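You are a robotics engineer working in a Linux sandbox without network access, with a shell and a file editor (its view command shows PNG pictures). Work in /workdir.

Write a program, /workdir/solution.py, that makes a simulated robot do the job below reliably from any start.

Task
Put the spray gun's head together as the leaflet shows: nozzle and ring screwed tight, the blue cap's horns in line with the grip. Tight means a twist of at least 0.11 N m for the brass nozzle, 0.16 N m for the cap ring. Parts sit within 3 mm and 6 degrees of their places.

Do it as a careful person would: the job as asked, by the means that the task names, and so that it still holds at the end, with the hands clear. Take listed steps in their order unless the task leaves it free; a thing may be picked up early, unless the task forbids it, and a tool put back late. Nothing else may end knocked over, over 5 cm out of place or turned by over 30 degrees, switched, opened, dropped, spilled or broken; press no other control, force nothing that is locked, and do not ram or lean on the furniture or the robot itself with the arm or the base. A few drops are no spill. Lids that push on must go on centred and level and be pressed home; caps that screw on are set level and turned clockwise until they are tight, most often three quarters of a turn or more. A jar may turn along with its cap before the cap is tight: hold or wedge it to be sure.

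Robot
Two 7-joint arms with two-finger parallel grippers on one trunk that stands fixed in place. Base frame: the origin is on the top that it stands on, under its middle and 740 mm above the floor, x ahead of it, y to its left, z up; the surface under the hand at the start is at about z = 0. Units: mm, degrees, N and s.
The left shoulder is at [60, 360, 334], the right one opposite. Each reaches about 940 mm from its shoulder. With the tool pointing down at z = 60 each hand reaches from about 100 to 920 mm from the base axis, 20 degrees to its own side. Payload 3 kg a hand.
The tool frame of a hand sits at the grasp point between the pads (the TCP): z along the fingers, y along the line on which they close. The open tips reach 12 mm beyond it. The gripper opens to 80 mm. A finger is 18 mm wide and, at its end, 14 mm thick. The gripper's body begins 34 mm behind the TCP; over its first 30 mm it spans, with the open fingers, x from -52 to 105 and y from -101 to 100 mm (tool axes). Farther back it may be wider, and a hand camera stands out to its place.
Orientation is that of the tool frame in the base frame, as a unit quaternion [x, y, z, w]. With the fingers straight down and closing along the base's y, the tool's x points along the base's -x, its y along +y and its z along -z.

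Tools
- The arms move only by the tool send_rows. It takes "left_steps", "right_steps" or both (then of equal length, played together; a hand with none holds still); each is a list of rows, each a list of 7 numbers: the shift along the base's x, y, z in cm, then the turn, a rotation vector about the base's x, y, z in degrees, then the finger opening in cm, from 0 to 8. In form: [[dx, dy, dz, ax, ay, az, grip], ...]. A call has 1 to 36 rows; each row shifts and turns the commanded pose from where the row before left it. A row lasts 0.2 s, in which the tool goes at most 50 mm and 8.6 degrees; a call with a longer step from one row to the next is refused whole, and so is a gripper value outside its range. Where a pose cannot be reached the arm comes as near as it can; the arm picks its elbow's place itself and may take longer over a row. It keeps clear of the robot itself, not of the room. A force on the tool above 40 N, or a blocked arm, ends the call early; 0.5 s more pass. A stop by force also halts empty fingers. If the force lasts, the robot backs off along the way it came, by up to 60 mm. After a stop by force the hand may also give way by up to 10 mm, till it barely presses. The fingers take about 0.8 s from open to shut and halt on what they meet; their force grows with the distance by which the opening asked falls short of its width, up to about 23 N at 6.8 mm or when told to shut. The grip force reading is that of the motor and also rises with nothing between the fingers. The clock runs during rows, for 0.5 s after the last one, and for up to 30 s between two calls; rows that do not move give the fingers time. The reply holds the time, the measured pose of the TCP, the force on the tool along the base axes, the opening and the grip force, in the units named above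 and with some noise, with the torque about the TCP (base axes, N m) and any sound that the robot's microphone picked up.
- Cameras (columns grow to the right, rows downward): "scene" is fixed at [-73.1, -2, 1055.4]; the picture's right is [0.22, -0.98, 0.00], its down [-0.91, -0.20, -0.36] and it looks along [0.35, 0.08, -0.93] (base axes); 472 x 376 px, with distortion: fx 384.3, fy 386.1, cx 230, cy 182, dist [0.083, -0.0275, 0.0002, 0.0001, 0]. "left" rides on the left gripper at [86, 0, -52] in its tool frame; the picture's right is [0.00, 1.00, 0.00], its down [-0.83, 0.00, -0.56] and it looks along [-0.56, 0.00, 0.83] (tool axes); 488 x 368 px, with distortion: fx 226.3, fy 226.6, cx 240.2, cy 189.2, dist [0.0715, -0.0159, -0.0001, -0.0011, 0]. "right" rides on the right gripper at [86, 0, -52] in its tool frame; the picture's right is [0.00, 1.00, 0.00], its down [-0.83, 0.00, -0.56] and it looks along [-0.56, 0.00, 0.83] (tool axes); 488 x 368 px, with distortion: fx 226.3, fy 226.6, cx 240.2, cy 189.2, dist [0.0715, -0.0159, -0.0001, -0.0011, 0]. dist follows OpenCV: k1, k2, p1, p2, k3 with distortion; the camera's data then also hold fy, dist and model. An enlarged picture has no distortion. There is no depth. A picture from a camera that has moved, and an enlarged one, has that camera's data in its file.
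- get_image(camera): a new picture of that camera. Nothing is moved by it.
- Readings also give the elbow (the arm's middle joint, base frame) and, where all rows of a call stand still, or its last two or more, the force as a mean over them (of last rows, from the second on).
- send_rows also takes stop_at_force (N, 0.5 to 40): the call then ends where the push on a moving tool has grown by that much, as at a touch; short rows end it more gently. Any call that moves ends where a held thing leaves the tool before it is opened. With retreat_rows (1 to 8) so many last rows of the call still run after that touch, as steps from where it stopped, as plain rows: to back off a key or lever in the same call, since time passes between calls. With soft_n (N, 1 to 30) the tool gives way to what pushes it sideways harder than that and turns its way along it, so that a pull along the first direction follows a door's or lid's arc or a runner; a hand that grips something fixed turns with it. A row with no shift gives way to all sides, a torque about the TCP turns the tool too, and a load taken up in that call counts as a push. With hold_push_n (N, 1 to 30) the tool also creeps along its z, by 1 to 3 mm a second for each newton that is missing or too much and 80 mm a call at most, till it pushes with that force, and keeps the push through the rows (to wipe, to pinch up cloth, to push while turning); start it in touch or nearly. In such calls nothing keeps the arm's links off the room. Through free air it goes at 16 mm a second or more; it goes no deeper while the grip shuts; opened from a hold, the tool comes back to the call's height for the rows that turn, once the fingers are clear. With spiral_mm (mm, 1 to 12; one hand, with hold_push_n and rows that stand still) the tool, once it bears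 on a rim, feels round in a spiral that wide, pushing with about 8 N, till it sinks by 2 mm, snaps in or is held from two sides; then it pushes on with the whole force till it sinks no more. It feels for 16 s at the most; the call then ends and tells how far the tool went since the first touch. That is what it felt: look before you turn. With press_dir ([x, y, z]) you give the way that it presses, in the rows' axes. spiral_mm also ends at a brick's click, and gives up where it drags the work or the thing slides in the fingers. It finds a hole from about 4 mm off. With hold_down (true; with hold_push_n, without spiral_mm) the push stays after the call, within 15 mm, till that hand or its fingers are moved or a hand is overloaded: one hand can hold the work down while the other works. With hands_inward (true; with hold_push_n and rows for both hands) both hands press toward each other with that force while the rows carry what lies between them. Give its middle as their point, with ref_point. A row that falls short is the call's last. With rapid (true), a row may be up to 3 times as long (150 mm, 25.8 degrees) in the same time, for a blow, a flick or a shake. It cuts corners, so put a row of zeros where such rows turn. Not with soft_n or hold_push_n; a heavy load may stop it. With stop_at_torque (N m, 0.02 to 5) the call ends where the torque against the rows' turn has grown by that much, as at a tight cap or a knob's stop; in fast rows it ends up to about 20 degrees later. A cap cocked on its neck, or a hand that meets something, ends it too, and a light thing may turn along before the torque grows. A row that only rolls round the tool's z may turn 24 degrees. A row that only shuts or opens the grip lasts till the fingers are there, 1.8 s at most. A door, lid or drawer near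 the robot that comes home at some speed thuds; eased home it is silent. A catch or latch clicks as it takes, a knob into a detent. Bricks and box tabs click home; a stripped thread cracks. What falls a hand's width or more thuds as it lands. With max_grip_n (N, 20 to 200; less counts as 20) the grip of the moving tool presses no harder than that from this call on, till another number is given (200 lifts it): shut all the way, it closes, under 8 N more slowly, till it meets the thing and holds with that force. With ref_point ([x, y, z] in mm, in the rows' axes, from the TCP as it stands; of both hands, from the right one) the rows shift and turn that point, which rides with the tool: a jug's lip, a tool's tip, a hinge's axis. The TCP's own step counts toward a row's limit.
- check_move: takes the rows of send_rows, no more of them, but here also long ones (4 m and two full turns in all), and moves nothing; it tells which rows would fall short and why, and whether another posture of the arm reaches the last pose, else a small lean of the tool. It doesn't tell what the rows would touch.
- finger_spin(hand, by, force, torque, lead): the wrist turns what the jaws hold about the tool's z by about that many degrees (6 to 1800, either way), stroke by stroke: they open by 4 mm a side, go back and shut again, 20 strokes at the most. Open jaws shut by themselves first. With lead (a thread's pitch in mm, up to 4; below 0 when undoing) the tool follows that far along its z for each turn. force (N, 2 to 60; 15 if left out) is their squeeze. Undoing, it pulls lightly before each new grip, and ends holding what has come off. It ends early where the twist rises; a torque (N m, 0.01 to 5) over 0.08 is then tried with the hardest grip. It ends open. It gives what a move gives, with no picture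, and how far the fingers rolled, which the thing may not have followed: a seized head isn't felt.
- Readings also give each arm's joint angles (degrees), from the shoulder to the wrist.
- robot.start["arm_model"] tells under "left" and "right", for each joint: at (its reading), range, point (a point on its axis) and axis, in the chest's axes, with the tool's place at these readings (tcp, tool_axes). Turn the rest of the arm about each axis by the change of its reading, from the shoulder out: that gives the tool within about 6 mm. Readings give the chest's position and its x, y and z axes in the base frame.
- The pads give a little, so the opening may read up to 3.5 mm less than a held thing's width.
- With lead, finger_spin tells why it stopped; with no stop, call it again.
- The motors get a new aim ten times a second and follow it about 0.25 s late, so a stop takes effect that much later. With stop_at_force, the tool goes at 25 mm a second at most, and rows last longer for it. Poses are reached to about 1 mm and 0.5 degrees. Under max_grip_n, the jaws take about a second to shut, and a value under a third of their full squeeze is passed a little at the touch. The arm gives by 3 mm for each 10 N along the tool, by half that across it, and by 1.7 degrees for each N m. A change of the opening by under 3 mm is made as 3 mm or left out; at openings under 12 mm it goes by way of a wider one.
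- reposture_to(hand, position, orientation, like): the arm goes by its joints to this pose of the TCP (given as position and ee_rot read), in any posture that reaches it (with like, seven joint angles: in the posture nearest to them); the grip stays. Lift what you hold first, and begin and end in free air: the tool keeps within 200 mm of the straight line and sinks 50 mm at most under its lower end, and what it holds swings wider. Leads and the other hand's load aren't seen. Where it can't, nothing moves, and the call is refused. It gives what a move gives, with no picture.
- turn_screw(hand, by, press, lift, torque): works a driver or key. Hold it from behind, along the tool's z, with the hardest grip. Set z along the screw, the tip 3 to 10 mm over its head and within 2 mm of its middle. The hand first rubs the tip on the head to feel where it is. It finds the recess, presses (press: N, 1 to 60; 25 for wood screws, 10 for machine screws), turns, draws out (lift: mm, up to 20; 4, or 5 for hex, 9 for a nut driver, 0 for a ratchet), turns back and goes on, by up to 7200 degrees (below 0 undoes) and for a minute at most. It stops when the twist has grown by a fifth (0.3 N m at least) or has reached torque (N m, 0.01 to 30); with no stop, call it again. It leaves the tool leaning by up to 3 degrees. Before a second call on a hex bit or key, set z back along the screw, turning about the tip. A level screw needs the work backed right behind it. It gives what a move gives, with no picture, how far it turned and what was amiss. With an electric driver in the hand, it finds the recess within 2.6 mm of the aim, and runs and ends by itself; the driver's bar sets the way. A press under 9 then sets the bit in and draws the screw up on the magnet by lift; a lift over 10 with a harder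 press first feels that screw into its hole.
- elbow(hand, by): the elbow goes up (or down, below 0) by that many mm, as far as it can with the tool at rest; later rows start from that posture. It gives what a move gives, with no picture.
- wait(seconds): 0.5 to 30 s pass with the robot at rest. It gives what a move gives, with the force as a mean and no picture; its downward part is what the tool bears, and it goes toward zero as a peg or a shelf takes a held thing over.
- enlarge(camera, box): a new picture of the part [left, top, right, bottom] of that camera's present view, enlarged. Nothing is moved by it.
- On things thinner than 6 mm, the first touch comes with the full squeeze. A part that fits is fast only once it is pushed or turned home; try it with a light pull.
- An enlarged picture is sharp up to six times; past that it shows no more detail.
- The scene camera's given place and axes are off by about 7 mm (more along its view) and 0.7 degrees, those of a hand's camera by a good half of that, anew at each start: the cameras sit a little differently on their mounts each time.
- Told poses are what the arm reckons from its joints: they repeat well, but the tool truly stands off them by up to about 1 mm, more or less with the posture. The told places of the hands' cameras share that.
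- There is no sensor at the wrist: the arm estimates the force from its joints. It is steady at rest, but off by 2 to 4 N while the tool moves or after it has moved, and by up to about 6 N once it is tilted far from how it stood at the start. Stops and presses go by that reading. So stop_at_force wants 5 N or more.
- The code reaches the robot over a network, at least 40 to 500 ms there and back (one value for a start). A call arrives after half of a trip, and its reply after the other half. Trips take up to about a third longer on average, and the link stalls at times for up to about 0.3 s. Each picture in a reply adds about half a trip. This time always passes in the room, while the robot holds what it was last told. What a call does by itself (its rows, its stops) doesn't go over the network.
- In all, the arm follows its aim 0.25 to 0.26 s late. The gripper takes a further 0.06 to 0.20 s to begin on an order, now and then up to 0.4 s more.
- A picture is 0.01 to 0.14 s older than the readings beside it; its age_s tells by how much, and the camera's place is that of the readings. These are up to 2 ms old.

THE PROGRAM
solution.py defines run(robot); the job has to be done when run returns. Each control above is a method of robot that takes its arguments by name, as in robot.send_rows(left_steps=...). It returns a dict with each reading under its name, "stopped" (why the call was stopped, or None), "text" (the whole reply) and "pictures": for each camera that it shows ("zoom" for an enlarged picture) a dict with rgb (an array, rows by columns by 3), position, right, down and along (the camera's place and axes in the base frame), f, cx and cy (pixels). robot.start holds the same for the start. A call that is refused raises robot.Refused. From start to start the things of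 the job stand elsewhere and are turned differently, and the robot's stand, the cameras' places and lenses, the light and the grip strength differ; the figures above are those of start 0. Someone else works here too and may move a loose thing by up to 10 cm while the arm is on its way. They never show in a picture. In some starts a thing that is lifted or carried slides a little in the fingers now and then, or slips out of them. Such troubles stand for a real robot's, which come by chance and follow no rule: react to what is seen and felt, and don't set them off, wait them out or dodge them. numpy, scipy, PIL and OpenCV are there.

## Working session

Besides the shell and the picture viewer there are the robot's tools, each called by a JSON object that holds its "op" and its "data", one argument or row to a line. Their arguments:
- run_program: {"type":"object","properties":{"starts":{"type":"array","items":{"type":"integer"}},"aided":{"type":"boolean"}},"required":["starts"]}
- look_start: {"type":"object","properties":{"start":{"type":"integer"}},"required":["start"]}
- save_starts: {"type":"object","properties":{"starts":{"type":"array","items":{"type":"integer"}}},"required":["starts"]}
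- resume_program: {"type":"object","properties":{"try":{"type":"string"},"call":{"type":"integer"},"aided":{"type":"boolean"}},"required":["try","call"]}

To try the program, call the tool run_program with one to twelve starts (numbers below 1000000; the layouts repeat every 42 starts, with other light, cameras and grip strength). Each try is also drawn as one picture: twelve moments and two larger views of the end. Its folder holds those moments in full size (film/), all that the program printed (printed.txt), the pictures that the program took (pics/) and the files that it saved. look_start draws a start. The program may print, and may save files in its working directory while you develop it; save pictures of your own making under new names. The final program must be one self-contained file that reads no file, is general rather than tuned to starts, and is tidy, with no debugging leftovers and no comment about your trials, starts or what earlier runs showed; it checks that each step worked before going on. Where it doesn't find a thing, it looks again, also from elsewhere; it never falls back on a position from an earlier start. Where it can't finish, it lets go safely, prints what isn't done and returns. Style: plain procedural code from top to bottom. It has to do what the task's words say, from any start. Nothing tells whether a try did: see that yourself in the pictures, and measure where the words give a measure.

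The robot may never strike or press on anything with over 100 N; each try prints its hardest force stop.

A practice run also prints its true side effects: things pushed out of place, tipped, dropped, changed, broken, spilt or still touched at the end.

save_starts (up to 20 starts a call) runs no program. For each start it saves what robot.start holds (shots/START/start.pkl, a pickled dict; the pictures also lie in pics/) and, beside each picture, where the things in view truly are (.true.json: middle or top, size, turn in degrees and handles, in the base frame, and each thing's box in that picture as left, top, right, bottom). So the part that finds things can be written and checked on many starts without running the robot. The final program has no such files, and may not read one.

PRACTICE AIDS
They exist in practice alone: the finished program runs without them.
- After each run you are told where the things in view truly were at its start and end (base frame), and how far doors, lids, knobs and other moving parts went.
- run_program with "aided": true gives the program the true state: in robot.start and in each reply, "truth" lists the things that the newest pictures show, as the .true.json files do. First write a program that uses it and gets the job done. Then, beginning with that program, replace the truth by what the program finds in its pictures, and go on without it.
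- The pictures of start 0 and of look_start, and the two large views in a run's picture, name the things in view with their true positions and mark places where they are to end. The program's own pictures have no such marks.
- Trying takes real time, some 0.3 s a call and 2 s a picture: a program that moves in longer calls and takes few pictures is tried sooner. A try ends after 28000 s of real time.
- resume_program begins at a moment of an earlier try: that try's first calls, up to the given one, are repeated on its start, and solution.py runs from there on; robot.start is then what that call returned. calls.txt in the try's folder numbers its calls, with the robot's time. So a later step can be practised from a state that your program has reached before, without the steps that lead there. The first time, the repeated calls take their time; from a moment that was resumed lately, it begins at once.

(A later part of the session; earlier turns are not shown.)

```bash
cd /workdir && wc -l src/*.py && cat mk.sh && cat src/a_head.py src/b_arm.py
```

```text
   83 src/a_head.py
  319 src/b_arm.py
  288 src/c_fit.py
  277 src/d_move.py
  421 src/e_look.py
  229 src/f_plan.py
  420 src/g_job.py
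 2037 total
#!/bin/bash
# usage: mk.sh experiment.py  -> dev solution
cd /workdir; cat src/[a-y]_*.py > solution.py; echo "VERBOSE=${2:-True}" >> solution.py; cat $1 >> solution.py; cat devhead.py >> solution.py; python3 -m py_compile solution.py
"""Assemble the spray gun's head: seal, nozzle, baffle, air cap, cap ring.

Lengths are in mm, angles in degrees. A pose is a pair (position, rotation matrix)
in the base frame. A part's own frame has its origin in the middle of its lower
face and z along its axis.
"""
import itertools
from types import SimpleNamespace

import cv2
import numpy as np
from scipy.sparse.csgraph import dijkstra
from scipy.spatial import ConvexHull
from scipy.spatial.transform import Rotation

HANDS = ("left", "right")
ORDER = ("seal", "nozzle", "baffle", "cap", "ring")
# How high a part's lower face is over the head's face: once it is set on, and once it is home.
SET_ON = {"seal": 0.0, "nozzle": 12.0, "baffle": 0.0, "cap": 9.0, "ring": -1.0}
HOME = {"seal": 0.0, "nozzle": 9.0, "baffle": 0.0, "cap": 9.0, "ring": -5.4}
# The height of a part's lower face at which it meets its tightest place on the way down.
ENTRY = {"seal": 16.0, "nozzle": 16.0, "baffle": 20.0, "cap": 20.0, "ring": 15.0}
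# How far each may sit off its place on the head, sideways and in height.
PLAY = {"head": (0.01, 0.01, 0.01), "seal": (0.15, 0.15, 0.2), "nozzle": (0.1, 0.1, 0.3), "baffle": (0.4, 0.4, 0.2),
        "cap": (0.5, 0.5, 0.2), "ring": (0.2, 0.2, 0.4)}
# The tilts of a part's axis at which it lies still on a level surface.
RESTING_TILTS = {"seal": (0, 90), "nozzle": (0, 90, 120), "baffle": (0, 90), "cap": (0, 96), "ring": (0, 90, 180)}
REVERSIBLE = ("seal", "baffle")
EX, EY, EZ = np.eye(3)
DOWN = np.diag([-1.0, 1.0, -1.0])


class Trouble(Exception):
    """The job cannot go on; the text says why."""


class Setback(Exception):
    """A step did not work out and is to be begun again; the text says which."""


# ---------------------------------------------------------------- geometry

def unit(v):
    v = np.asarray(v, float)
    return v / np.maximum(np.linalg.norm(v, axis=-1, keepdims=True), 1e-9)


def turn(rotvec):
    return Rotation.from_rotvec(rotvec, degrees=True).as_matrix()


def rotvec(matrix):
    return Rotation.from_matrix(matrix).as_rotvec(degrees=True)


def angle(a, b):
    return np.degrees(np.arccos(np.clip(np.sum(unit(a) * unit(b), -1), -1, 1)))


def swing(a, b):
    """The shortest rotation that takes direction a to direction b."""
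    normal = np.cross(a, b)
    if np.linalg.norm(normal) < 1e-6:
        normal = np.cross(a, [0.6, 0.48, 0.64])
    return turn(unit(normal) * angle(a, b))


def compose(a, b):
    return a[0] + a[1] @ b[0], a[1] @ b[1]


def inverse(a):
    return -a[1].T @ a[0], a[1].T


def shifted(pose, shift):
    return pose[0] + shift, pose[1]


def leaning(yaw, lean):
    """Fingers down, turned by yaw; a positive lean lowers the camera's side."""
    return turn(EZ * yaw) @ DOWN @ turn(-EY * lean)


# ---------------------------------------------------------------- arm and room model

def box_balls(low, high, radius):
    """Balls (x, y, z, radius) that line the inside of a box."""
    low, high = np.minimum(low, high) + radius, np.maximum(low, high) - radius
    counts = np.ceil((high - low) / (1.8 * radius)).astype(int) + 1
    return np.array([[*(low + (high - low) * np.array(i) / np.maximum(counts - 1, 1)), radius]
                     for i in itertools.product(*map(range, counts))
                     if any(k in (0, n - 1) for k, n in zip(i, counts))])


def line_balls(a, b, radius):
    count = int(np.linalg.norm(np.subtract(b, a)) / radius) + 2
    return np.c_[np.linspace(a, b, count), np.full(count, radius)]


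HAND_BALLS = np.vstack([
    box_balls((-32, -102, -100), (32, 102, -35), 13), box_balls((-53, -17, -85), (-30, 17, -41), 9),
    [[94, 0, -64, 23], [0, 75, -125, 32], [0, -75, -125, 32]], line_balls((35, 0, -95), (80, 0, -72), 12),
    line_balls((0, 0, -130), (0, 0, -170), 47)])
PAD_BALLS = box_balls((-9, 0, -5), (9, 14, 12), 3.5)
SHANK_BALLS = np.vstack([box_balls((-10.5, 12, -37), (10.5, 28, -18), 7), box_balls((-9.5, 8, -20), (9.5, 21, -4), 6)])


def finger_balls(width):
    one = np.vstack([PAD_BALLS, SHANK_BALLS]) + [0, width / 2, 0, 0]
    return np.vstack([one, one * [1, -1, 1, 1]])


def place_balls(balls, position, rotation):
    """Balls carried by one pose or by a stack of poses."""
    centres = balls[:, :3] @ np.swapaxes(rotation, -1, -2) + np.asarray(position)[..., None, :]
    return np.concatenate([centres, np.broadcast_to(balls[:, 3:], centres.shape[:-1] + (1,))], -1)


def make_arm(start, hand):
    """The arm's joints, and balls that cover its links, at the readings of the start.

    blocked collects the postures at which the arm has met something.
    """
    told = start["arm_model"][hand]
    chest, axes = np.array(start["chest position"]), np.array(start["chest axes"]).T
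    point = np.array(told["point"]) @ axes.T + chest
    axis = unit(np.array(told["axis"]) @ axes.T)
    tool = np.array(told["tcp"]) @ axes.T + chest, Rotation.from_matrix(axes @ np.array(told["tool_axes"]).T).as_matrix()
    shoulder, elbow, wrist = point[1], point[3], point[4]
    along = axis[4] * np.sign(axis[4] @ (wrist - elbow))
    aside = axis[5]
    links = {
        1: np.vstack([line_balls(shoulder - 65 * axis[1], shoulder + 65 * axis[1], 62),
                      line_balls(shoulder, point[2] - 60 * unit(point[2] - shoulder), 62)]),
        2: line_balls(elbow - 55 * axis[3], elbow + 55 * axis[3], 58),
        4: np.vstack([line_balls(wrist - 350 * along, wrist - 210 * along, 58),
                      line_balls(wrist - 190 * along + 65 * aside, wrist + 85 * aside, 42),
                      line_balls(wrist, wrist + 45 * aside, 55)]),
        5: line_balls(tool[0] - 190 * tool[1][:, 2], tool[0] - 245 * tool[1][:, 2], 48)}
    return SimpleNamespace(at=np.array(told["at"]), range=np.array(told["range"]), point=point, axis=axis,
                           tool=tool, links=links, foot=shoulder * [1, 1, 0], blocked=[])


def joint_motions(arm, joints):
    """How each link is displaced at these joint angles (a stack of them)."""
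    position, rotation = np.zeros((len(joints), 3)), np.tile(np.eye(3), (len(joints), 1, 1))
    motions = []
    for j in range(7):
        step = turn((joints[:, j, None] - arm.at[j]) * arm.axis[j])
        position = position + np.einsum("nij,nj->ni", rotation, arm.point[j] - step @ arm.point[j])
        rotation = rotation @ step
        motions.append((position, rotation))
    return motions


def tool_poses(arm, motions):
    position, rotation = motions[6]
    return position + rotation @ arm.tool[0], rotation @ arm.tool[1]


def solve_joints(arm, positions, rotations, joints, rounds=40, centring=0.25):
    """Damped least squares from the given joints; also tells which poses were reached."""
    joints = np.array(joints, float)
    low, high = arm.range.T + [[3], [-3]]
    for k in range(rounds + 1):
        motions = joint_motions(arm, joints)
        position, rotation = tool_poses(arm, motions)
        error = np.c_[(positions - position) / 300, np.radians(rotvec(rotations @ rotation.transpose(0, 2, 1)))]
        if k == rounds:
            return joints, np.linalg.norm(error, axis=1) < 0.005
        axes = np.stack([m[1] @ a for m, a in zip(motions, arm.axis)], 1)
        points = np.stack([m[0] + m[1] @ p for m, p in zip(motions, arm.point)], 1)
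        jacobian_t = np.concatenate([np.cross(axes, position[:, None] - points) / 300, axes], 2)
        jacobian = jacobian_t.transpose(0, 2, 1)
        away = np.clip(1 - (joints - low) / 35, 0, 1) ** 2 - np.clip(1 - (high - joints) / 35, 0, 1) ** 2
        bias = away * (centring if k < rounds - 6 else 0.0)
        wanted = error - np.einsum("nij,nj->ni", jacobian, bias)
        step = bias + (jacobian_t @ np.linalg.solve(jacobian @ jacobian_t + 0.002 * np.eye(6), wanted[..., None]))[..., 0]
        step *= np.minimum(1, 0.5 / np.maximum(np.abs(step).max(1, keepdims=True), 1e-9))
        joints = np.clip(joints + np.degrees(step), low, high)


def link_balls(arm, motions):
    return np.concatenate([place_balls(balls, *motions[j]) for j, balls in arm.links.items()], 1)


def box_distance(points, low, high):
    over = np.maximum(np.subtract(low, points), points - high)
    return np.linalg.norm(np.maximum(over, 0), axis=-1) + np.minimum(over.max(-1), 0)


def rod_distance(points, a, b, radius):
    """Distance to a flat-ended cylinder from a to b."""
    length = np.linalg.norm(np.subtract(b, a))
    axis = np.subtract(b, a) / length
    offset = points - a
    along = offset @ axis
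    radial = np.sqrt(np.maximum(np.sum(offset ** 2, -1) - along ** 2, 0)) - radius
    axial = np.abs(along - length / 2) - length / 2
    return np.hypot(np.maximum(radial, 0), np.maximum(axial, 0)) + np.minimum(np.maximum(radial, axial), 0)


def solids_distance(points, solids):
    """Distance to the nearest of some boxes (low, high) and cylinders (a, b, radius)."""
    return np.min([(box_distance if len(s) == 2 else rod_distance)(points, *s) for s in solids], 0)


def local(points, pose):
    return (points - pose[0]) @ pose[1]


# The gun's frame: origin in the middle of the head's face, y toward the grip.
HEAD_HEIGHT = 149.0
GUN_SOLIDS = [((0, 0, -130), (0, 0, 0), 19), ((0, 0, -70), (0, 0, -48), 27), ((-9, 15, -62), (9, 107, -26)),
              ((0, 0, -82), (0, 162, -118), 19), ((0, -15, -28), (0, -46, -38), 9), ((0, -44, -37), (0, -62, -42), 22),
              ((0, -60, -41), (0, -114, -58), 30), ((15, -14, -130), (58, 14, -44))]
PLATE = (-50, -60, -HEAD_HEIGHT), (50, 140, -130)
MAST_SOLIDS = [((0, 0, 0), (0, 0, 50), 51), ((-75, -28, 45), (68, 28, 100)), ((-12, 0, 60), (-95, 0, 1000), 20)]
BOARD_SIZE = np.array([230.0, 560.0, 9.0])
# The leaflet's frame: origin in the middle of its lower edge, z up its face, x into it.
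LEAFLET_SIZE = np.array([420.0, 297.0])
LEAFLET_LEAN = 27.0
WALL_BEYOND_BOARD = 415.0
OFF_THE_TABLE = [((-1500, -1500, -5), (-375, 1500, 0)), ((WALL_BEYOND_BOARD, -1500, 0), (1500, 1500, 10))]
# The studio lamp that hangs over the table's right end: its near lower corner in the board's frame, and its box.
LAMP_CORNER = np.array([-25.0, -850, 400]), turn(EZ * -36) @ turn(EY * -10)
LAMP_BOX = (0, -850, 0), (380, 0, 900)


def foot_solids(arm):
    return [(arm.foot, arm.foot + 300 * EZ, 60), (arm.foot, arm.foot + 40 * EZ, 70),
            (arm.foot + [-155, -98, 0], arm.foot + [30, 98, 18]), (arm.foot + [-155, -70, 0], arm.foot + [10, 70, 95])]


def beside_board(w, points):
    """How far the points lie outside the board's outline; below zero within it."""
    return (np.abs(local(points, w.board)[..., :2]) - BOARD_SIZE[:2] / 2).max(-1)


def ground_level(w, points, margin):
    """The height of the table, the board or the stand's plate under the points, each taken wider by the margin."""
    on_plate = box_distance(local(points, w.gun)[..., :2], PLATE[0][:2], PLATE[1][:2]) < margin
    return np.where(on_plate, HEAD_HEIGHT + PLATE[1][2], np.where(beside_board(w, points) < margin, BOARD_SIZE[2], 0))


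def ground_gap(w, balls):
    """Least distance of the balls from the table, the work board and the stand's plate."""
    points = balls[..., :3]
    gap = points[..., 2]
    if w.gun is not None:
        gap = np.min([gap, box_distance(local(points, w.board), -BOARD_SIZE / 2, BOARD_SIZE / 2),
                      box_distance(local(points, w.gun), *PLATE)], 0)
    return (gap - balls[..., 3]).min(-1)


def gun_gap(w, balls):
    if w.gun is None:
        return (balls[..., 2] - balls[..., 3]).min(-1) - 200
    stack = ((0, 0, 0), (0, 0, w.stack_top), w.stack_radius)
    return (solids_distance(local(balls[..., :3], w.gun), GUN_SOLIDS + [stack]) - balls[..., 3]).min(-1)


def room_gap(w, balls):
    """Least distance of the balls from the mast, the lamp, the leaflet and the wall behind it."""
    points = balls[..., :3]
    gaps = [solids_distance(points, MAST_SOLIDS), points[..., 0] + 330]
    if w.gun is None:
        gaps += [box_distance(points, (100, -2000, 380), (900, -660, 2000)), 650 - points[..., 0]]
    else:
        gaps += [box_distance(local(points - w.board[0], LAMP_CORNER), *LAMP_BOX) - 20,
                 w.board[0][0] + WALL_BEYOND_BOARD - points[..., 0]]
    if w.leaflet is None:
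        gaps.append(box_distance(points, (380, -900, 0), (900, 900, 275)))
    else:
        half, height = LEAFLET_SIZE[0] / 2 + 10, LEAFLET_SIZE[1] + 8
        gaps.append(box_distance(local(points, w.leaflet), (-3, -half, -150), (200, half, height)))
    return (np.min(gaps, 0) - balls[..., 3]).min(-1)


def balls_gap(a, b):
    apart = np.sum(a[..., :3] ** 2, -1)[..., None] + np.sum(b[..., :3] ** 2, -1)[..., None, :] \
        - 2 * a[..., :3] @ np.swapaxes(b[..., :3], -1, -2)
    return (np.sqrt(np.maximum(apart, 0)) - a[..., 3:] - b[..., None, :, 3]).min((-1, -2))


def joints_of(w, hand):
    return np.array(w.reading[hand + "_joint angles"])


def other(hand):
    return HANDS[1 - HANDS.index(hand)]


def own_slack(w, hand, joints, extra=None):
    """By how much postures clear the room, and by how much the robot's feet and shoulder, beyond the margins kept.

    The balls in extra (fingers, a held part) ride on the tool and are to travel freely.
    """
    arm = w.arms[hand]
    motions = joint_motions(arm, joints)
    tool = tool_poses(arm, motions)
    links, body = link_balls(arm, motions), place_balls(HAND_BALLS, *tool)
    room = [ground_gap(w, links) - 20, gun_gap(w, links) - 15, room_gap(w, links) - 12, room_gap(w, body) - 6]
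    room += [np.abs(joints - blocked)[:, :4].max(1) - 10 for blocked in arm.blocked]
    if extra is not None:
        body = np.concatenate([body, place_balls(extra, *tool)], 1)
        room += [ground_gap(w, body) - 45, gun_gap(w, body) - 14, room_gap(w, body) - 14]
    front = np.concatenate([links[:, -len(arm.links[5]) - 3:], body], 1)
    feet = foot_solids(arm) + foot_solids(w.arms[other(hand)])
    return np.min(room, 0), np.minimum((solids_distance(front[..., :3], feet) - front[..., 3]).min(-1) - 35,
                                       balls_gap(front, links[:, :len(arm.links[1])]) - 25)


def partner_slack(w, hand, joints, partner_joints):
    """By how much postures clear the other arm, beyond the margins that the robot keeps."""
    balls = [np.concatenate([link_balls(arm, motions), place_balls(HAND_BALLS[::3], *tool_poses(arm, motions))], 1)
             for arm, stack in ((w.arms[hand], joints), (w.arms[other(hand)], partner_joints[None]))
             for motions in [joint_motions(arm, stack)]]
    balls[1][0, :len(w.arms[hand].links[1]), 3] += 30
    return balls_gap(balls[0], balls[1][0]) - 45


def posture_slack(w, hand, joints, extra, ease):
    """The least slack of each posture; the margins toward the robot itself are eased by this much."""
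    room, own = own_slack(w, hand, joints, extra)
    return np.minimum(room, np.minimum(own, partner_slack(w, hand, joints, joints_of(w, other(hand)))) + ease)


def limit_margin(arm, joints):
    return np.minimum(joints - arm.range[:, 0], arm.range[:, 1] - joints)


REST_POSTURES = np.array([[-40.0, -45, 0, 140, 0, 85, -40], [-100, -20, 0, 135, 0, 65, -40], [-5, -40, 0, 125, 0, 95, -40]])


def postures(w, hand, poses):
    """Several tries at joint angles for each pose: joints, the pose's index, a cost."""
    arm = w.arms[hand]
    inward = -np.sign(arm.foot[1])
    seeds, owners = [], []
    for index, (position, rotation) in enumerate(poses):
        wrist = position - 207 * rotation[:, 2] - arm.foot
        heading = inward * np.degrees(np.arctan2(wrist[1], wrist[0]))
        for swivel, roll in itertools.product((-55, 0, 55), (-130, 30)):
            seeds.append([heading - swivel, 10 if np.hypot(*wrist[:2]) > 450 else -20, swivel, 125, 0, 60, roll])
            owners.append(index)
    owners = np.array(owners)
    positions, rotations = np.array([p[0] for p in poses]), np.array([p[1] for p in poses])
    joints, reached = solve_joints(arm, positions[owners], rotations[owners], seeds)
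    reached &= joints[:, 3] > 48
    joints, owners = joints[reached], owners[reached]
    tight = np.clip(1 - limit_margin(arm, joints) / 30, 0, 1) ** 2
    straight = np.clip(1 - joints[:, 5] / 25, 0, 1) + np.clip((72 - joints[:, 3]) / 20, 0, 2) ** 2
    return joints, owners, 10 * tight.sum(1) + 8 * straight + np.abs(joints[:, [2, 4]]).sum(1) / 60


def way_is_free(w, hand, a, b, extra, ease):
    count = int(np.abs(b - a).max() / 2.5) + 2
    slack = posture_slack(w, hand, np.linspace(a, b, count), extra, ease)
    # An end that lies inside the margins may be left, as long as the way only gets freer from there.
    way = np.abs(b - a).max() * np.linspace(0, 1, count)
    needed = np.minimum(0, np.minimum(slack[0] - 2 + 0.3 * way, slack[-1] - 2 + 0.3 * way[::-1]))
    return bool(np.all(slack >= needed))


def joint_route(w, hand, goal, extra, ease):
    """Postures that lead from the present one to the goal, straight between them; None if there are none."""
    arm, start = w.arms[hand], joints_of(w, hand)
    if way_is_free(w, hand, start, goal, extra, ease):
        return [goal]
    nodes, line = [start, goal], np.linspace(start, goal, 5)
    position, rotation = tool_poses(arm, joint_motions(arm, line))
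    for height in (0.0, 180.0, 260.0, 340.0, 420.0):
        raised = np.c_[position[:, :2], np.maximum(position[:, 2] + 50, height)]
        joints, reached = solve_joints(arm, raised, rotation, line, 15)
        nodes += list(joints[reached])
    for folded in ([-55, 0, 148, 0, 85], [-20, 0, 115, 0, 85]):
        nodes += [np.r_[end[0] + 0.7 * end[2], folded, end[6]] for end in (start, goal)]
    spread = np.random.default_rng(0).normal(size=(80, 7)) * [25, 15, 20, 15, 20, 20, 20]
    scattered = np.vstack([np.linspace(nodes[-2], nodes[-1], 40), np.linspace(start, goal, 40)]) + spread
    nodes = np.vstack([nodes, np.clip(scattered, *(arm.range.T + [[8], [-8]]))])
    nodes = nodes[np.r_[True, True, posture_slack(w, hand, nodes[2:], extra, ease) > 0]]
    high = np.maximum(tool_poses(arm, joint_motions(arm, nodes))[0][:, 2] - 250, 0) * (0.15 if hand in w.held else 0)
    length = np.linalg.norm((nodes[:, None] - nodes) * [1, 1, 1, 1, 0.5, 0.5, 0.2], axis=2) + 15 + high + high[:, None]
    checked = set()
    for _ in range(200):
        total, before = dijkstra(np.where(np.isfinite(length), length, 0), indices=1, return_predecessors=True)
        if not np.isfinite(total[0]):
            break
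        route = [0]
        while route[-1] != 1:
            route.append(before[route[-1]])
        for leg in zip(route, route[1:]):
            if leg not in checked and not way_is_free(w, hand, nodes[leg[0]], nodes[leg[1]], extra, ease):
                length[leg] = length[leg[::-1]] = np.inf
                break
            checked.add(leg)
        else:
            return list(nodes[route[1:]])
    return None
```

```bash
cd /workdir && cat src/f_plan.py src/d_move.py
```

```text
# ---------------------------------------------------------------- choosing grips

# Where the fingers may take a part: its radius there, and from which height to which.
GRIP_ZONES = {"seal": (9.3, 0.0, 9.0), "nozzle": (9.6, 0.0, 10.5), "baffle": (16.5, 0.0, 9.0),
              "cap": (13.5, 3.5, 22.0), "ring": (22.2, 7.5, 19.0)}
# From up to this tilt a part drops onto its lower face when it is let go.
RIGHTING_TILT = {"seal": 45.0, "nozzle": 33.0, "baffle": 50.0, "cap": 36.0, "ring": 45.0}
EITHER_HAND = dict.fromkeys(HANDS, 0.0)
STAND_OFF = 50.0
TIP = 11.2
PAD_CORNERS = np.array([(x, 0, z) for x in (-9, 9) for z in (-5.5, TIP)], float)


def tilt_of(pose):
    return angle(pose[1][:, 2], EZ)


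def middle_of(name, pose):
    return pose[0] + pose[1][:, 2] * SHAPES[name].height / 2


def parts_gap(w, balls, but):
    solids = [(pose[0], pose[0] + pose[1][:, 2] * SHAPES[name].height, SHAPES[name].radius)
              for name, pose in w.parts.items() if name != but]
    return (solids_distance(balls[..., :3], solids) - balls[..., 3]).min(-1) if solids else np.full(balls.shape[:-2], 99.0)


def hand_slack(w, name, positions, rotations, widths):
    """By how much the hand clears its surroundings at these poses, with the fingers at each of the widths."""
    body = place_balls(HAND_BALLS, positions, rotations)
    fingers = place_balls(np.vstack([finger_balls(width) for width in widths]), positions, rotations)
    return np.min([ground_gap(w, body) - 4, gun_gap(w, body) - 6, room_gap(w, body) - 6, parts_gap(w, body, name) - 3,
                   gun_gap(w, fingers) - 3, room_gap(w, fingers) - 4, parts_gap(w, fingers, name) - 2], 0)


def tip_gap(w, positions, rotations, widths):
    """How far the finger tips stay off the table and, with some margin sideways, off the board."""
    x, y, z = np.meshgrid([-9, -4.5, 0, 4.5, 9], np.arange(min(widths) / 2, max(widths) / 2 + 15.9, 2), [TIP, 5, -2])
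    points = np.c_[x.ravel(), np.minimum(y.ravel(), max(widths) / 2 + 14), z.ravel()]
    points = np.vstack([points, points * [1, -1, 1]]) @ np.swapaxes(rotations, -1, -2) + positions[..., None, :]
    return (points[..., 2] - ground_level(w, points, 1.5)).min(-1)


RELEASE_LEANS = np.arange(-48.0, 31, 1.5)
RELEASE_UPS = np.array([leaning(0, lean)[2] for lean in RELEASE_LEANS])
RELEASE_HEIGHTS = np.maximum(1.0 - (PAD_CORNERS @ RELEASE_UPS.T).min(0),
                             5.0 - (HAND_BALLS[:, :3] @ RELEASE_UPS.T - HAND_BALLS[:, 3:]).min(0))


def release_for(name, origins, rotation):
    """How to lean the tool so that a part held at these origins is set down upright, or else flat on its side.

    Returns for each the lean, the part's tilt, the TCP's height over the surface and a cost.
    """
    tilts = angle(RELEASE_UPS, rotation[:, 2])
    depths = -origins @ RELEASE_UPS.T - (SHAPES[name].hull @ rotation.T @ RELEASE_UPS.T).min(0)
    heights = np.maximum(depths + 0.3, RELEASE_HEIGHTS)
    costs = np.where(tilts < RIGHTING_TILT[name], 5 * (tilts / RIGHTING_TILT[name]) ** 2, 14 + ((tilts - 90) / 12) ** 2) \
        + ((heights - depths) / 3) ** 2 + np.abs(RELEASE_LEANS) / 100
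    best = costs.argmin(-1)
    return RELEASE_LEANS[best], tilts[best], np.take_along_axis(heights, best[..., None], -1)[..., 0], costs.min(-1)


def depth_on_pad(points):
    """How far points in the tool's frame lie inside the outline of a pad."""
    return np.minimum(9 - np.abs(points[..., 0]), np.minimum(points[..., 2] + 5.5, TIP - points[..., 2]))


def side_grips(name, pitch, seating):
    """Ways to hold the part across its axis, pitched between the pads: poses in the tool and their costs."""
    _, low, high = GRIP_ZONES[name]
    rotation = turn(EY * pitch) @ DOWN
    axis = rotation[:, 2]
    middles = np.array([(x, 0, z) for x in np.arange(-7.5, 8, 1.5) for z in np.arange(0, 14, 0.5)])
    origins = middles - axis * (low + high) / 2
    depth = depth_on_pad(origins[:, None] + axis * np.linspace(low, high, 12)[:, None])
    cover = np.clip(depth / 3, 0, 1).mean(1) * (high - low) / min(high - low, 13)
    keep = cover > 0.3
    if seating or name == "cap":
        keep &= ((PAD_CORNERS - origins[:, None]) @ axis).min(1) > low + (0.9 if seating else 0)
    costs = 6 * (1 - np.minimum(cover, 1)) ** 2 + 0.01 * np.abs(middles[:, 2] - 4) + (0.06 if seating else 0.01) * middles[:, 0] ** 2
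    return origins[keep], rotation, costs[keep]


def across_grips(name, pose, pitches, seating):
    """Grips across the part's axis; each is the tool's rotation, origins of the part in it, their costs and the width held."""
    axis, tilt = pose[1][:, 2], tilt_of(pose)
    level = unit(np.cross(EZ, axis)) if tilt > 3 else unit(np.cross(EY, axis))
    rolls = [r + half for r in (-12, 0, 12) for half in (0, 180)] if 55 < tilt < 125 else range(0, 360, 15)
    for pitch in pitches:
        origins, rotation, costs = side_grips(name, pitch, seating)
        costs = costs + (0.5 * abs(pitch) if seating else release_for(name, origins, rotation)[3])
        for roll in rolls if len(origins) else ():
            closing = turn(axis * roll) @ level
            tool = np.array([np.cross(closing, axis), closing, axis]).T @ rotation.T
            if angle(tool[:, 2], -EZ) < 48:
                yield tool, origins, costs, 2 * GRIP_ZONES[name][0]


def seating_grips(name, pose):
    """Grips with which the part can be put on the gun."""
    return across_grips(name, pose, (0, -6, 6) if tilt_of(pose) < 55 else (), True)


def turning_grips(name, pose):
    """Grips with which the part can be stood up, or at least be laid down better."""
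    axis, height = pose[1][:, 2], SHAPES[name].height
    yield from across_grips(name, pose, np.arange(-180, 180, 4.5) if tilt_of(pose) > 55 else range(-90, 91, 9), False)
    for side, lean in itertools.product((1, -1), (0, -15, 15)) if 55 < tilt_of(pose) < 125 and name != "cap" else ():
        ahead = turn(axis * lean) @ unit(axis * axis[2] - EZ)
        origins = grid(span(4, 2), [-side * height / 2], range(9))
        costs = 2 + 0.1 * np.abs(origins[:, 0]) + 0.02 * origins[:, 2] ** 2 + release_for(name, origins, swing(EZ, side * EY))[3]
        yield np.array([np.cross(side * axis, ahead), side * axis, ahead]).T, origins, costs, height


def carrying_grips(name, pose):
    """Grips at any angle to the part, good only for carrying it out of a tight place."""
    offsets = grid(span(7.5, 2.5), [0], np.arange(0, 11, 1.2))
    for yaw, lean, roll in grid(range(0, 360, 15), span(39, 13), span(26, 13)):
        tool = leaning(yaw, lean) @ turn(EX * roll)
        hull = SHAPES[name].hull @ pose[1].T @ tool
        left, right = (hull[side * hull[:, 1] > (side * hull[:, 1]).max() - 1].mean(0) for side in (1, -1))
        origins = offsets - (left + right) / 2
        depth = np.minimum(depth_on_pad(origins + left), depth_on_pad(origins + right))
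        keep = depth > 1
        if keep.any():
            costs = 10 + (angle(left - right, EY) / 15) ** 2 + 6 * np.clip(1 - depth / 6, 0, 1) ** 2
            yield tool, origins[keep], costs[keep], np.ptp(hull[:, 1])


def find_grips(w, name, pose, family):
    """Those grips of a family that touch nothing else, cheapest first."""
    grips = []
    for tool, origins, costs, width in family(name, pose):
        positions = pose[0] - origins @ tool.T
        for play, extra in ((14, 0.0), (8, 0.7)):
            widths = (width - 1, width + play)
            gap = tip_gap(w, positions, tool, widths)
            cost = np.where((gap > 1.0) & (costs < 25), costs + extra + 0.5 * np.clip(2 - gap, 0, 1), np.inf)
            k = cost.argmin()
            if not np.isfinite(cost[k]):
                continue
            way = positions[k] + np.array([0 * EZ, -tool[:, 2] * STAND_OFF / 2, -tool[:, 2] * STAND_OFF, EZ * 25, EZ * STAND_OFF])
            slack = hand_slack(w, name, way, np.tile(tool, (5, 1, 1)), widths).min()
            if slack > 0:
                grips.append(SimpleNamespace(
                    pose=(positions[k], tool), width=width, opening=width + play, family=family,
                    cost=cost[k] + 1.5 * np.clip(1 - slack / 8, 0, 1) + (angle(tool[:, 2], -EZ) / 45) ** 2))
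                break
    return sorted(grips, key=lambda grip: grip.cost)


def grip_options(w, grips, hands, most=40):
    """Arm options for the grips, cheapest first; each carries its grip. hands holds a cost for each hand."""
    options = []
    for first in range(0, len(grips), most):
        batch = grips[first:first + most]
        paths = [[shifted(g.pose, -g.pose[1][:, 2] * STAND_OFF), shifted(g.pose, EZ * STAND_OFF), g.pose] for g in batch]
        for hand, cost in hands.items():
            for option in reach_options(w, hand, paths, cost + np.array([g.cost for g in batch])):
                option.grip = batch[option.index]
                options.append(option)
        if options and min(option.cost for option in options) < batch[-1].cost + 7:
            break
    return sorted(options, key=lambda option: option.cost)


def plan_pick(w, name, pose):
    """Options for taking the part straight to the gun or, where those are poor, for laying it down better."""
    options = []
    for family, hands, extra, enough in ((seating_grips, w.fitters, 0, 14), (turning_grips, EITHER_HAND, 8, 33),
                                         (carrying_grips, EITHER_HAND, 16, 0)):
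        options += grip_options(w, find_grips(w, name, pose, family), {hand: cost + extra for hand, cost in hands.items()})
        if any(option.cost < enough for option in options):
            break
    return sorted(options, key=lambda option: option.cost)


def free_spots(w, name):
    """Level places on the board and the table round it, with a cost for what stands near."""
    spots = (w.board[0] + grid(span(200, 25), span(360, 30), [0]) @ w.board[1].T) * [1, 1, 0]
    spots[:, 2], beside = ground_level(w, spots, 0), beside_board(w, spots)
    balls = np.c_[spots + 20 * EZ, np.zeros(len(spots))][:, None]
    tall = np.concatenate([balls, balls + [0, 0, 60, 0]], 1)
    near = np.min([gun_gap(w, tall) - 35, room_gap(w, tall) - 35, parts_gap(w, balls, name) - 25, 1.5 * np.abs(beside) - 25]
                  + [np.linalg.norm(spots - arm.foot, axis=1) - 200 for arm in w.arms.values()], 0) - SHAPES[name].radius / 2
    keep = (near > 10) & (spots[:, 0] > 120) & (ground_level(w, spots, 40) <= BOARD_SIZE[2])
    return spots[keep], 4 * np.clip(1 - near[keep] / 60, 0, 1) + (beside[keep] > 0)


def plan_set_down(w, hand, name, held, width):
    """Options for setting the held part down where it is easy to take up again."""
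    lean, tilt, height, _ = release_for(name, *held)
    spots, costs = free_spots(w, name)
    reach = {h: np.linalg.norm(spots - w.arms[h].foot, axis=1) for h in HANDS}
    awkward = {h: np.clip((np.abs(reach[h] - 520) - 130) / 50, 0, 9) ** 2 for h in HANDS}
    costs = costs + awkward[hand] + np.min([awkward[h] for h in w.fitters], 0) \
        + np.linalg.norm(spots - tool_pose(w, hand)[0], axis=1) / 150
    chosen = []
    for k in np.argsort(costs):
        if len(chosen) < 8 and all(np.linalg.norm(spots[k] - spots[j]) > 50 for j in chosen):
            chosen.append(k)
    poses, pose_costs = [], []
    for k, yaw in itertools.product(chosen, range(0, 360, 30)):
        rotation = leaning(yaw, lean)
        poses.append((spots[k] + EZ * height - rotation @ middle_of(name, held) * [1, 1, 0], rotation))
        pose_costs.append(costs[k])
    positions, rotations = np.array([p[0] for p in poses]), np.array([p[1] for p in poses])
    slack = np.min([hand_slack(w, name, positions + EZ * rise, rotations, (width, width + 16)) for rise in (0, 25, 50)], 0)
    pose_costs = np.where(slack > 0, pose_costs, np.inf)
    options, verdicts, good = reach_options(w, hand, [[shifted(p, EZ * STAND_OFF), p] for p in poses], pose_costs), {}, []
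    for option in options:
        if option.index not in verdicts and len(verdicts) < 14:
            position, rotation = compose(option.pose, held)
            upright = tilt < RIGHTING_TILT[name]
            axis = EZ if upright else unit(rotation[:, 2] * [1, 1, 0])
            level = option.pose[0][2] - height
            lying = (position * [1, 1, 0] + EZ * (level + (0 if upright else SHAPES[name].radius)), swing(EZ, axis))
            grips = find_grips(w, name, lying, seating_grips if upright else turning_grips)
            later = grip_options(w, grips, w.fitters if upright else EITHER_HAND)
            verdicts[option.index] = later[0].cost - (0 if upright else 6) if later else np.inf
        option.cost += verdicts.get(option.index, np.inf)
        if np.isfinite(option.cost):
            good.append(option)
            if verdicts[option.index] < 7 and len(good) >= 4:
                break
    return sorted(good, key=lambda option: option.cost)


# ---------------------------------------------------------------- moving and taking pictures

STILL = np.zeros(3), np.zeros(3)


def act(w, control, **arguments):
    w.reading = getattr(w.robot, control)(**arguments)
    return w.reading


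def tool_pose(w, hand):
    return np.array(w.reading[hand + "_position"], float), Rotation.from_quat(w.reading[hand + "_ee_rot"]).as_matrix()


def width_of(w, hand):
    return w.reading[hand + "_width"]


def holding(w, hand):
    return hand in w.held and width_of(w, hand) > 2


def got_through(w, hand):
    """Whether the last move ran to its end. One that ended because the part slipped out is a setback."""
    if not w.reading["stopped"]:
        return True
    if hand in w.held:
        act(w, "wait", seconds=0.5)
        if not holding(w, hand):
            raise Setback("it has slipped out of the fingers")
    return False


def send(w, hand, steps, **options):
    """Play (shift, turn) steps with the present grip order; tells whether all were played.

    The arm stops within a millimetre of its aim, and rows add to that aim, so track is kept of it.
    """
    rows = [[*map(float, np.divide(shift, 10)), *map(float, spin), float(w.grip[hand]) / 10] for shift, spin in steps]
    act(w, "send_rows", **{hand + "_steps": rows}, **options)
    position, shift = tool_pose(w, hand)[0], np.sum([shift for shift, _ in steps], 0)
    if w.reading["stopped"]:
        shift = unit(shift) * (unit(shift) @ (position - w.aim[hand]))
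    miss = position - w.aim[hand] - shift
    w.aim[hand] = position - miss * (0 if np.linalg.norm(miss) > 2 or "hold_push_n" in options else 0.9)
    return got_through(w, hand)


def slide(w, hand, shift, spin=(0, 0, 0), step=25.0, rest=0, **options):
    """Shift and turn the tool along a straight line; tells whether it got through."""
    count = int(max(np.linalg.norm(shift) / step, np.linalg.norm(spin) / 7)) + 1
    steps = [(np.divide(shift, count), np.divide(spin, count))] * count + [STILL] * rest
    return all(send(w, hand, steps[first:first + 36], **options) for first in range(0, len(steps), 36))


def slide_to(w, hand, pose, **options):
    """Go straight to the pose; tells whether the tool arrived."""
    through = slide(w, hand, pose[0] - w.aim[hand], rotvec(pose[1] @ tool_pose(w, hand)[1].T), **options)
    position, rotation = tool_pose(w, hand)
    return through and np.linalg.norm(pose[0] - position) < 2.5 and np.linalg.norm(rotvec(pose[1] @ rotation.T)) < 2


def set_grip(w, hand, width):
    w.grip[hand] = float(np.clip(width, 0, 80))
    if width > 0:
        w.held.pop(hand, None)
    send(w, hand, [STILL])
    return width_of(w, hand)


def riding_balls(w, hand):
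    """The fingers, and a ball round whatever they hold."""
    balls = finger_balls(width_of(w, hand))
    return np.vstack([balls, [[0, 0, 6, 26]]]) if hand in w.held else balls


def reposture(w, hand, joints):
    """Go straight to a posture by the joints; tells whether the arm set out."""
    arm = w.arms[hand]
    position, rotation = tool_poses(arm, joint_motions(arm, joints[None]))
    try:
        act(w, "reposture_to", hand=hand, position=position[0].tolist(),
            orientation=Rotation.from_matrix(rotation[0]).as_quat().tolist(), like=joints.tolist())
    except w.robot.Refused:
        line = np.linspace(joints_of(w, hand), joints, 12)  #DBG
        print('   refused', hand, joints.round(), 'own', own_slack(w, hand, line)[1].round()[[0, -1]], own_slack(w, hand, line)[1].min().round(), 'partner', partner_slack(w, hand, line, joints_of(w, other(hand))).round()[[0, -1]], partner_slack(w, hand, line, joints_of(w, other(hand))).min().round())  #DBG
        return False
    reached = tool_pose(w, hand)[0]
    w.aim[hand] = position[0] if np.linalg.norm(position[0] - reached) < 1.5 else reached
    return True


def travel(w, hand, goal):
    """Take the arm to a posture by a free route; tells whether it arrived. It backs off whatever it meets."""
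    extra = riding_balls(w, hand)
    route = joint_route(w, hand, goal, extra, 0) or joint_route(w, hand, goal, extra, 25)
    for posture in route or ():
        pieces = int(np.max(np.abs(posture - joints_of(w, hand)) / [50, 50, 50, 50, 70, 70, 170])) + 1
        for joints in np.linspace(joints_of(w, hand), posture, pieces + 1)[1:]:
            before = joints_of(w, hand)
            if not reposture(w, hand, joints):
                return False
            if not got_through(w, hand):
                w.arms[hand].blocked.append(joints_of(w, hand) + 8 * unit(joints - before))
                reposture(w, hand, before)
                return False
    if route is None: print('NO ROUTE', hand, joints_of(w, hand), goal)  #DBG
    return route is not None


def crowding(slack):
    """What it costs to come near the robot itself, which the arm refuses to do from some point on."""
    return np.where(slack > -30, 4 * np.maximum(1 - slack / 20, 0) ** 2, np.inf)


def free_rests(w, hand):
    return own_slack(w, hand, REST_POSTURES)[0] > 0


def rest_for(w, hand, joints):
    """For each stack of postures, the other arm's resting posture that leaves it most room, and a cost."""
    flat, present = joints.reshape(-1, 7), joints_of(w, other(hand))
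    slack = np.array([partner_slack(w, hand, flat, rest).reshape(joints.shape[:-1]).min(-1) for rest in REST_POSTURES])
    cost = np.where(free_rests(w, other(hand)), [0, 0.6, 0.3], np.inf) + (np.abs(REST_POSTURES - present).max(1) > 12)
    cost = cost[:, None] + crowding(slack)
    return cost.argmin(0), cost.min(0)


def rise(w, hand, height):
    """Lift the hand straight up, as far as that touches nothing."""
    position, rotation = tool_pose(w, hand)
    rises = np.linspace(0, height, 11)
    balls = place_balls(np.vstack([HAND_BALLS, riding_balls(w, hand)]), position + np.outer(rises, EZ), rotation)
    gap = np.minimum(gun_gap(w, balls), room_gap(w, balls))
    free = np.cumprod(gap > min(gap[0] - 1, 4)) > 0
    slide(w, hand, EZ * rises[free][-1], rest=1, stop_at_force=20)


def park(w, hand, rest=0):
    """Take the arm to a resting posture, the given one if it can; tells whether it got to one."""
    order = [rest, rest, rest - 1, rest - 2]
    for goal in REST_POSTURES[order][free_rests(w, hand)[order]]:
        if np.abs(joints_of(w, hand) - goal).max() < 12 or travel(w, hand, goal):
            return True
        rise(w, hand, 50)
    return False


def reach_options(w, hand, paths, costs=0.0):
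    """Ways for the arm to pass through each path, a list of tool poses, cheapest first.

    An option holds the path's index and last pose, the joints at its first pose and the other arm's resting posture.
    """
    arm = w.arms[hand]
    joints, owners, cost = postures(w, hand, [path[-1] for path in paths])
    stack, good = [joints], np.ones(len(joints), bool)
    for k in range(len(paths[0]) - 2, -1, -1) if len(joints) else ():
        joints, reached = solve_joints(arm, np.array([paths[i][k][0] for i in owners]),
                                       np.array([paths[i][k][1] for i in owners]), joints, 8, 0.0)
        good &= reached & (np.abs(joints - stack[-1]).max(1) < 60)
        stack.append(joints)
    stack, owners, cost = np.stack(stack[::-1], 1)[good], owners[good], cost[good]
    if not len(stack):
        return []
    room, own = (slack.reshape(stack.shape[:2]).min(1) for slack in own_slack(w, hand, stack.reshape(-1, 7)))
    rest, rest_cost = rest_for(w, hand, stack)
    costs = costs + np.array([failure_cost(w, hand, path[-1]) for path in paths])
    cost = cost + rest_cost + costs[owners] + crowding(own) + np.where(room > 0, 2 * np.clip(1 - room / 20, 0, 1), np.inf) \
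        + travel_cost(stack[:, 0], joints_of(w, hand))
    return [SimpleNamespace(hand=hand, index=owners[k], pose=paths[owners[k]][-1], joints=stack[k, 0], rest=rest[k], cost=cost[k])
            for k in np.argsort(cost) if np.isfinite(cost[k])]


def failure_cost(w, hand, pose):
    """Poses like those that did not work out before are tried last."""
    return 10 * sum(old_hand == hand and np.linalg.norm(old[0] - pose[0]) < 25 and np.linalg.norm(rotvec(old[1] @ pose[1].T)) < 28
                    for old_hand, old in w.failures)


def take_option(w, options, tries=5):
    """Travel to the cheapest of the options that can be got to, and return it."""
    for _ in range(tries):
        if not options:
            break
        option = min(options, key=lambda option: option.cost)
        park(w, other(option.hand), option.rest)
        if hasattr(option, "grip") and abs(w.grip[option.hand] - option.grip.opening) > 3:
            set_grip(w, option.hand, option.grip.opening)
        if travel(w, option.hand, option.joints):
            return option
        w.failures.append((option.hand, option.pose))
        rise(w, option.hand, 30)
        options = [rest for rest in options if rest.hand != option.hand or np.abs(rest.joints - option.joints).max() > 25]
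        for rest in options:
            if rest.hand == option.hand:
                rest.cost += 2 + 3 * (np.abs(rest.joints - option.joints)[:5].max() < 20)
    return None


def free_options(w, hand, poses, costs=0.0):
    """Options for reaching those of the poses that lie well in free air."""
    balls = np.vstack([HAND_BALLS, riding_balls(w, hand)])
    placed = place_balls(balls, np.array([p[0] for p in poses]), np.array([p[1] for p in poses]))
    free = np.minimum(ground_gap(w, placed) - 35, np.minimum(gun_gap(w, placed), room_gap(w, placed)) - 8) > 0
    return reach_options(w, hand, [[p] for p in poses], costs + np.where(free, 0, np.inf))


def travel_cost(a, b):
    return np.linalg.norm((a - b) * [1, 1, 1, 1, 0.6, 0.6, 0.3], axis=-1) / 60


def told_pose(picture):
    axes = np.array([picture["right"], picture["down"], picture["along"]], float).T
    return np.array(picture["position"], float), Rotation.from_matrix(axes).as_matrix()


def view_of(w, camera, picture):
    told = told_pose(picture)
    if camera not in HANDS:
        return make_view(picture, told)
    tool = compose(told, inverse(w.told_mount[camera]))
    return make_view(picture, compose(tool, w.mount[camera]), tool, width_of(w, camera))


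def wide_view(w, camera):
    return view_of(w, camera, w.robot.get_image(camera=camera)["pictures"][camera])


def enlarged(w, camera, middle, half_height):
    """An enlarged view round a pixel of the camera's whole picture."""
    size = np.array(w.lens[camera]["rgb"].shape[1::-1], float)
    half = size / size[1] * np.clip(half_height, size[1] / 13, size[1] / 2)
    middle = np.clip(middle, half, size - half)
    box = np.r_[middle - half, middle + half].round().astype(int).tolist()
    return view_of(w, camera, w.robot.enlarge(camera=camera, box=box)["pictures"]["zoom"])


def camera_pose(w, camera):
    return compose(tool_pose(w, camera), w.mount[camera]) if camera in HANDS else told_pose(w.lens[camera])


def close_view(w, camera, points, margin):
    """An enlarged view that holds the points, with a margin in mm round them."""
    lens, seen = w.lens[camera], local(np.atleast_2d(points), camera_pose(w, camera))
    depth = np.maximum(seen[:, 2:], 30)
    flat = seen[:, :2] / depth
    flat *= 1 + lens.get("dist", [0])[0] * np.sum(flat ** 2, 1, keepdims=True)
    pixels, border = [lens["cx"], lens["cy"]] + lens["f"] * flat, lens["f"] * margin / depth
    low, high = (pixels - border).min(0), (pixels + border).max(0)
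    return enlarged(w, camera, (low + high) / 2, np.max((high - low) * [0.76, 1]) / 2)


def viewing_pose(w, hand, point, distance, yaw, lean, offside=0.0):
    """The tool pose that has the point at this distance, offside degrees toward the fingers from the camera's axis."""
    rotation, (eye, axes) = leaning(yaw, lean), w.mount[hand]
    return point - rotation @ (eye + distance * axes @ turn(-EX * offside) @ EZ), rotation


def make_world(robot):
    """What is known of the robot and the room.

    parts holds the poses of the loose parts in the base frame, seated those of the parts on
    the head in the gun's frame, and held, by hand, the pose of a carried part in the tool.
    """
    start = robot.start
    w = SimpleNamespace(robot=robot, reading=start, arms={hand: make_arm(start, hand) for hand in HANDS},
                        grip={hand: 80.0 for hand in HANDS}, aim={}, lens=dict(start["pictures"]), told_mount={}, mount={},
                        board=None, gun=None, leaflet=None, stack_top=27.0, stack_radius=6.0,
                        parts={}, seated={}, held={}, last_seen={}, failures=[], fitters={})
    act(w, "wait", seconds=1)
    for hand in HANDS:
        w.aim[hand] = tool_pose(w, hand)[0]
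        w.lens[hand] = robot.get_image(camera=hand)["pictures"][hand]
        w.mount[hand] = w.told_mount[hand] = compose(inverse(tool_pose(w, hand)), told_pose(w.lens[hand]))
    return w
```

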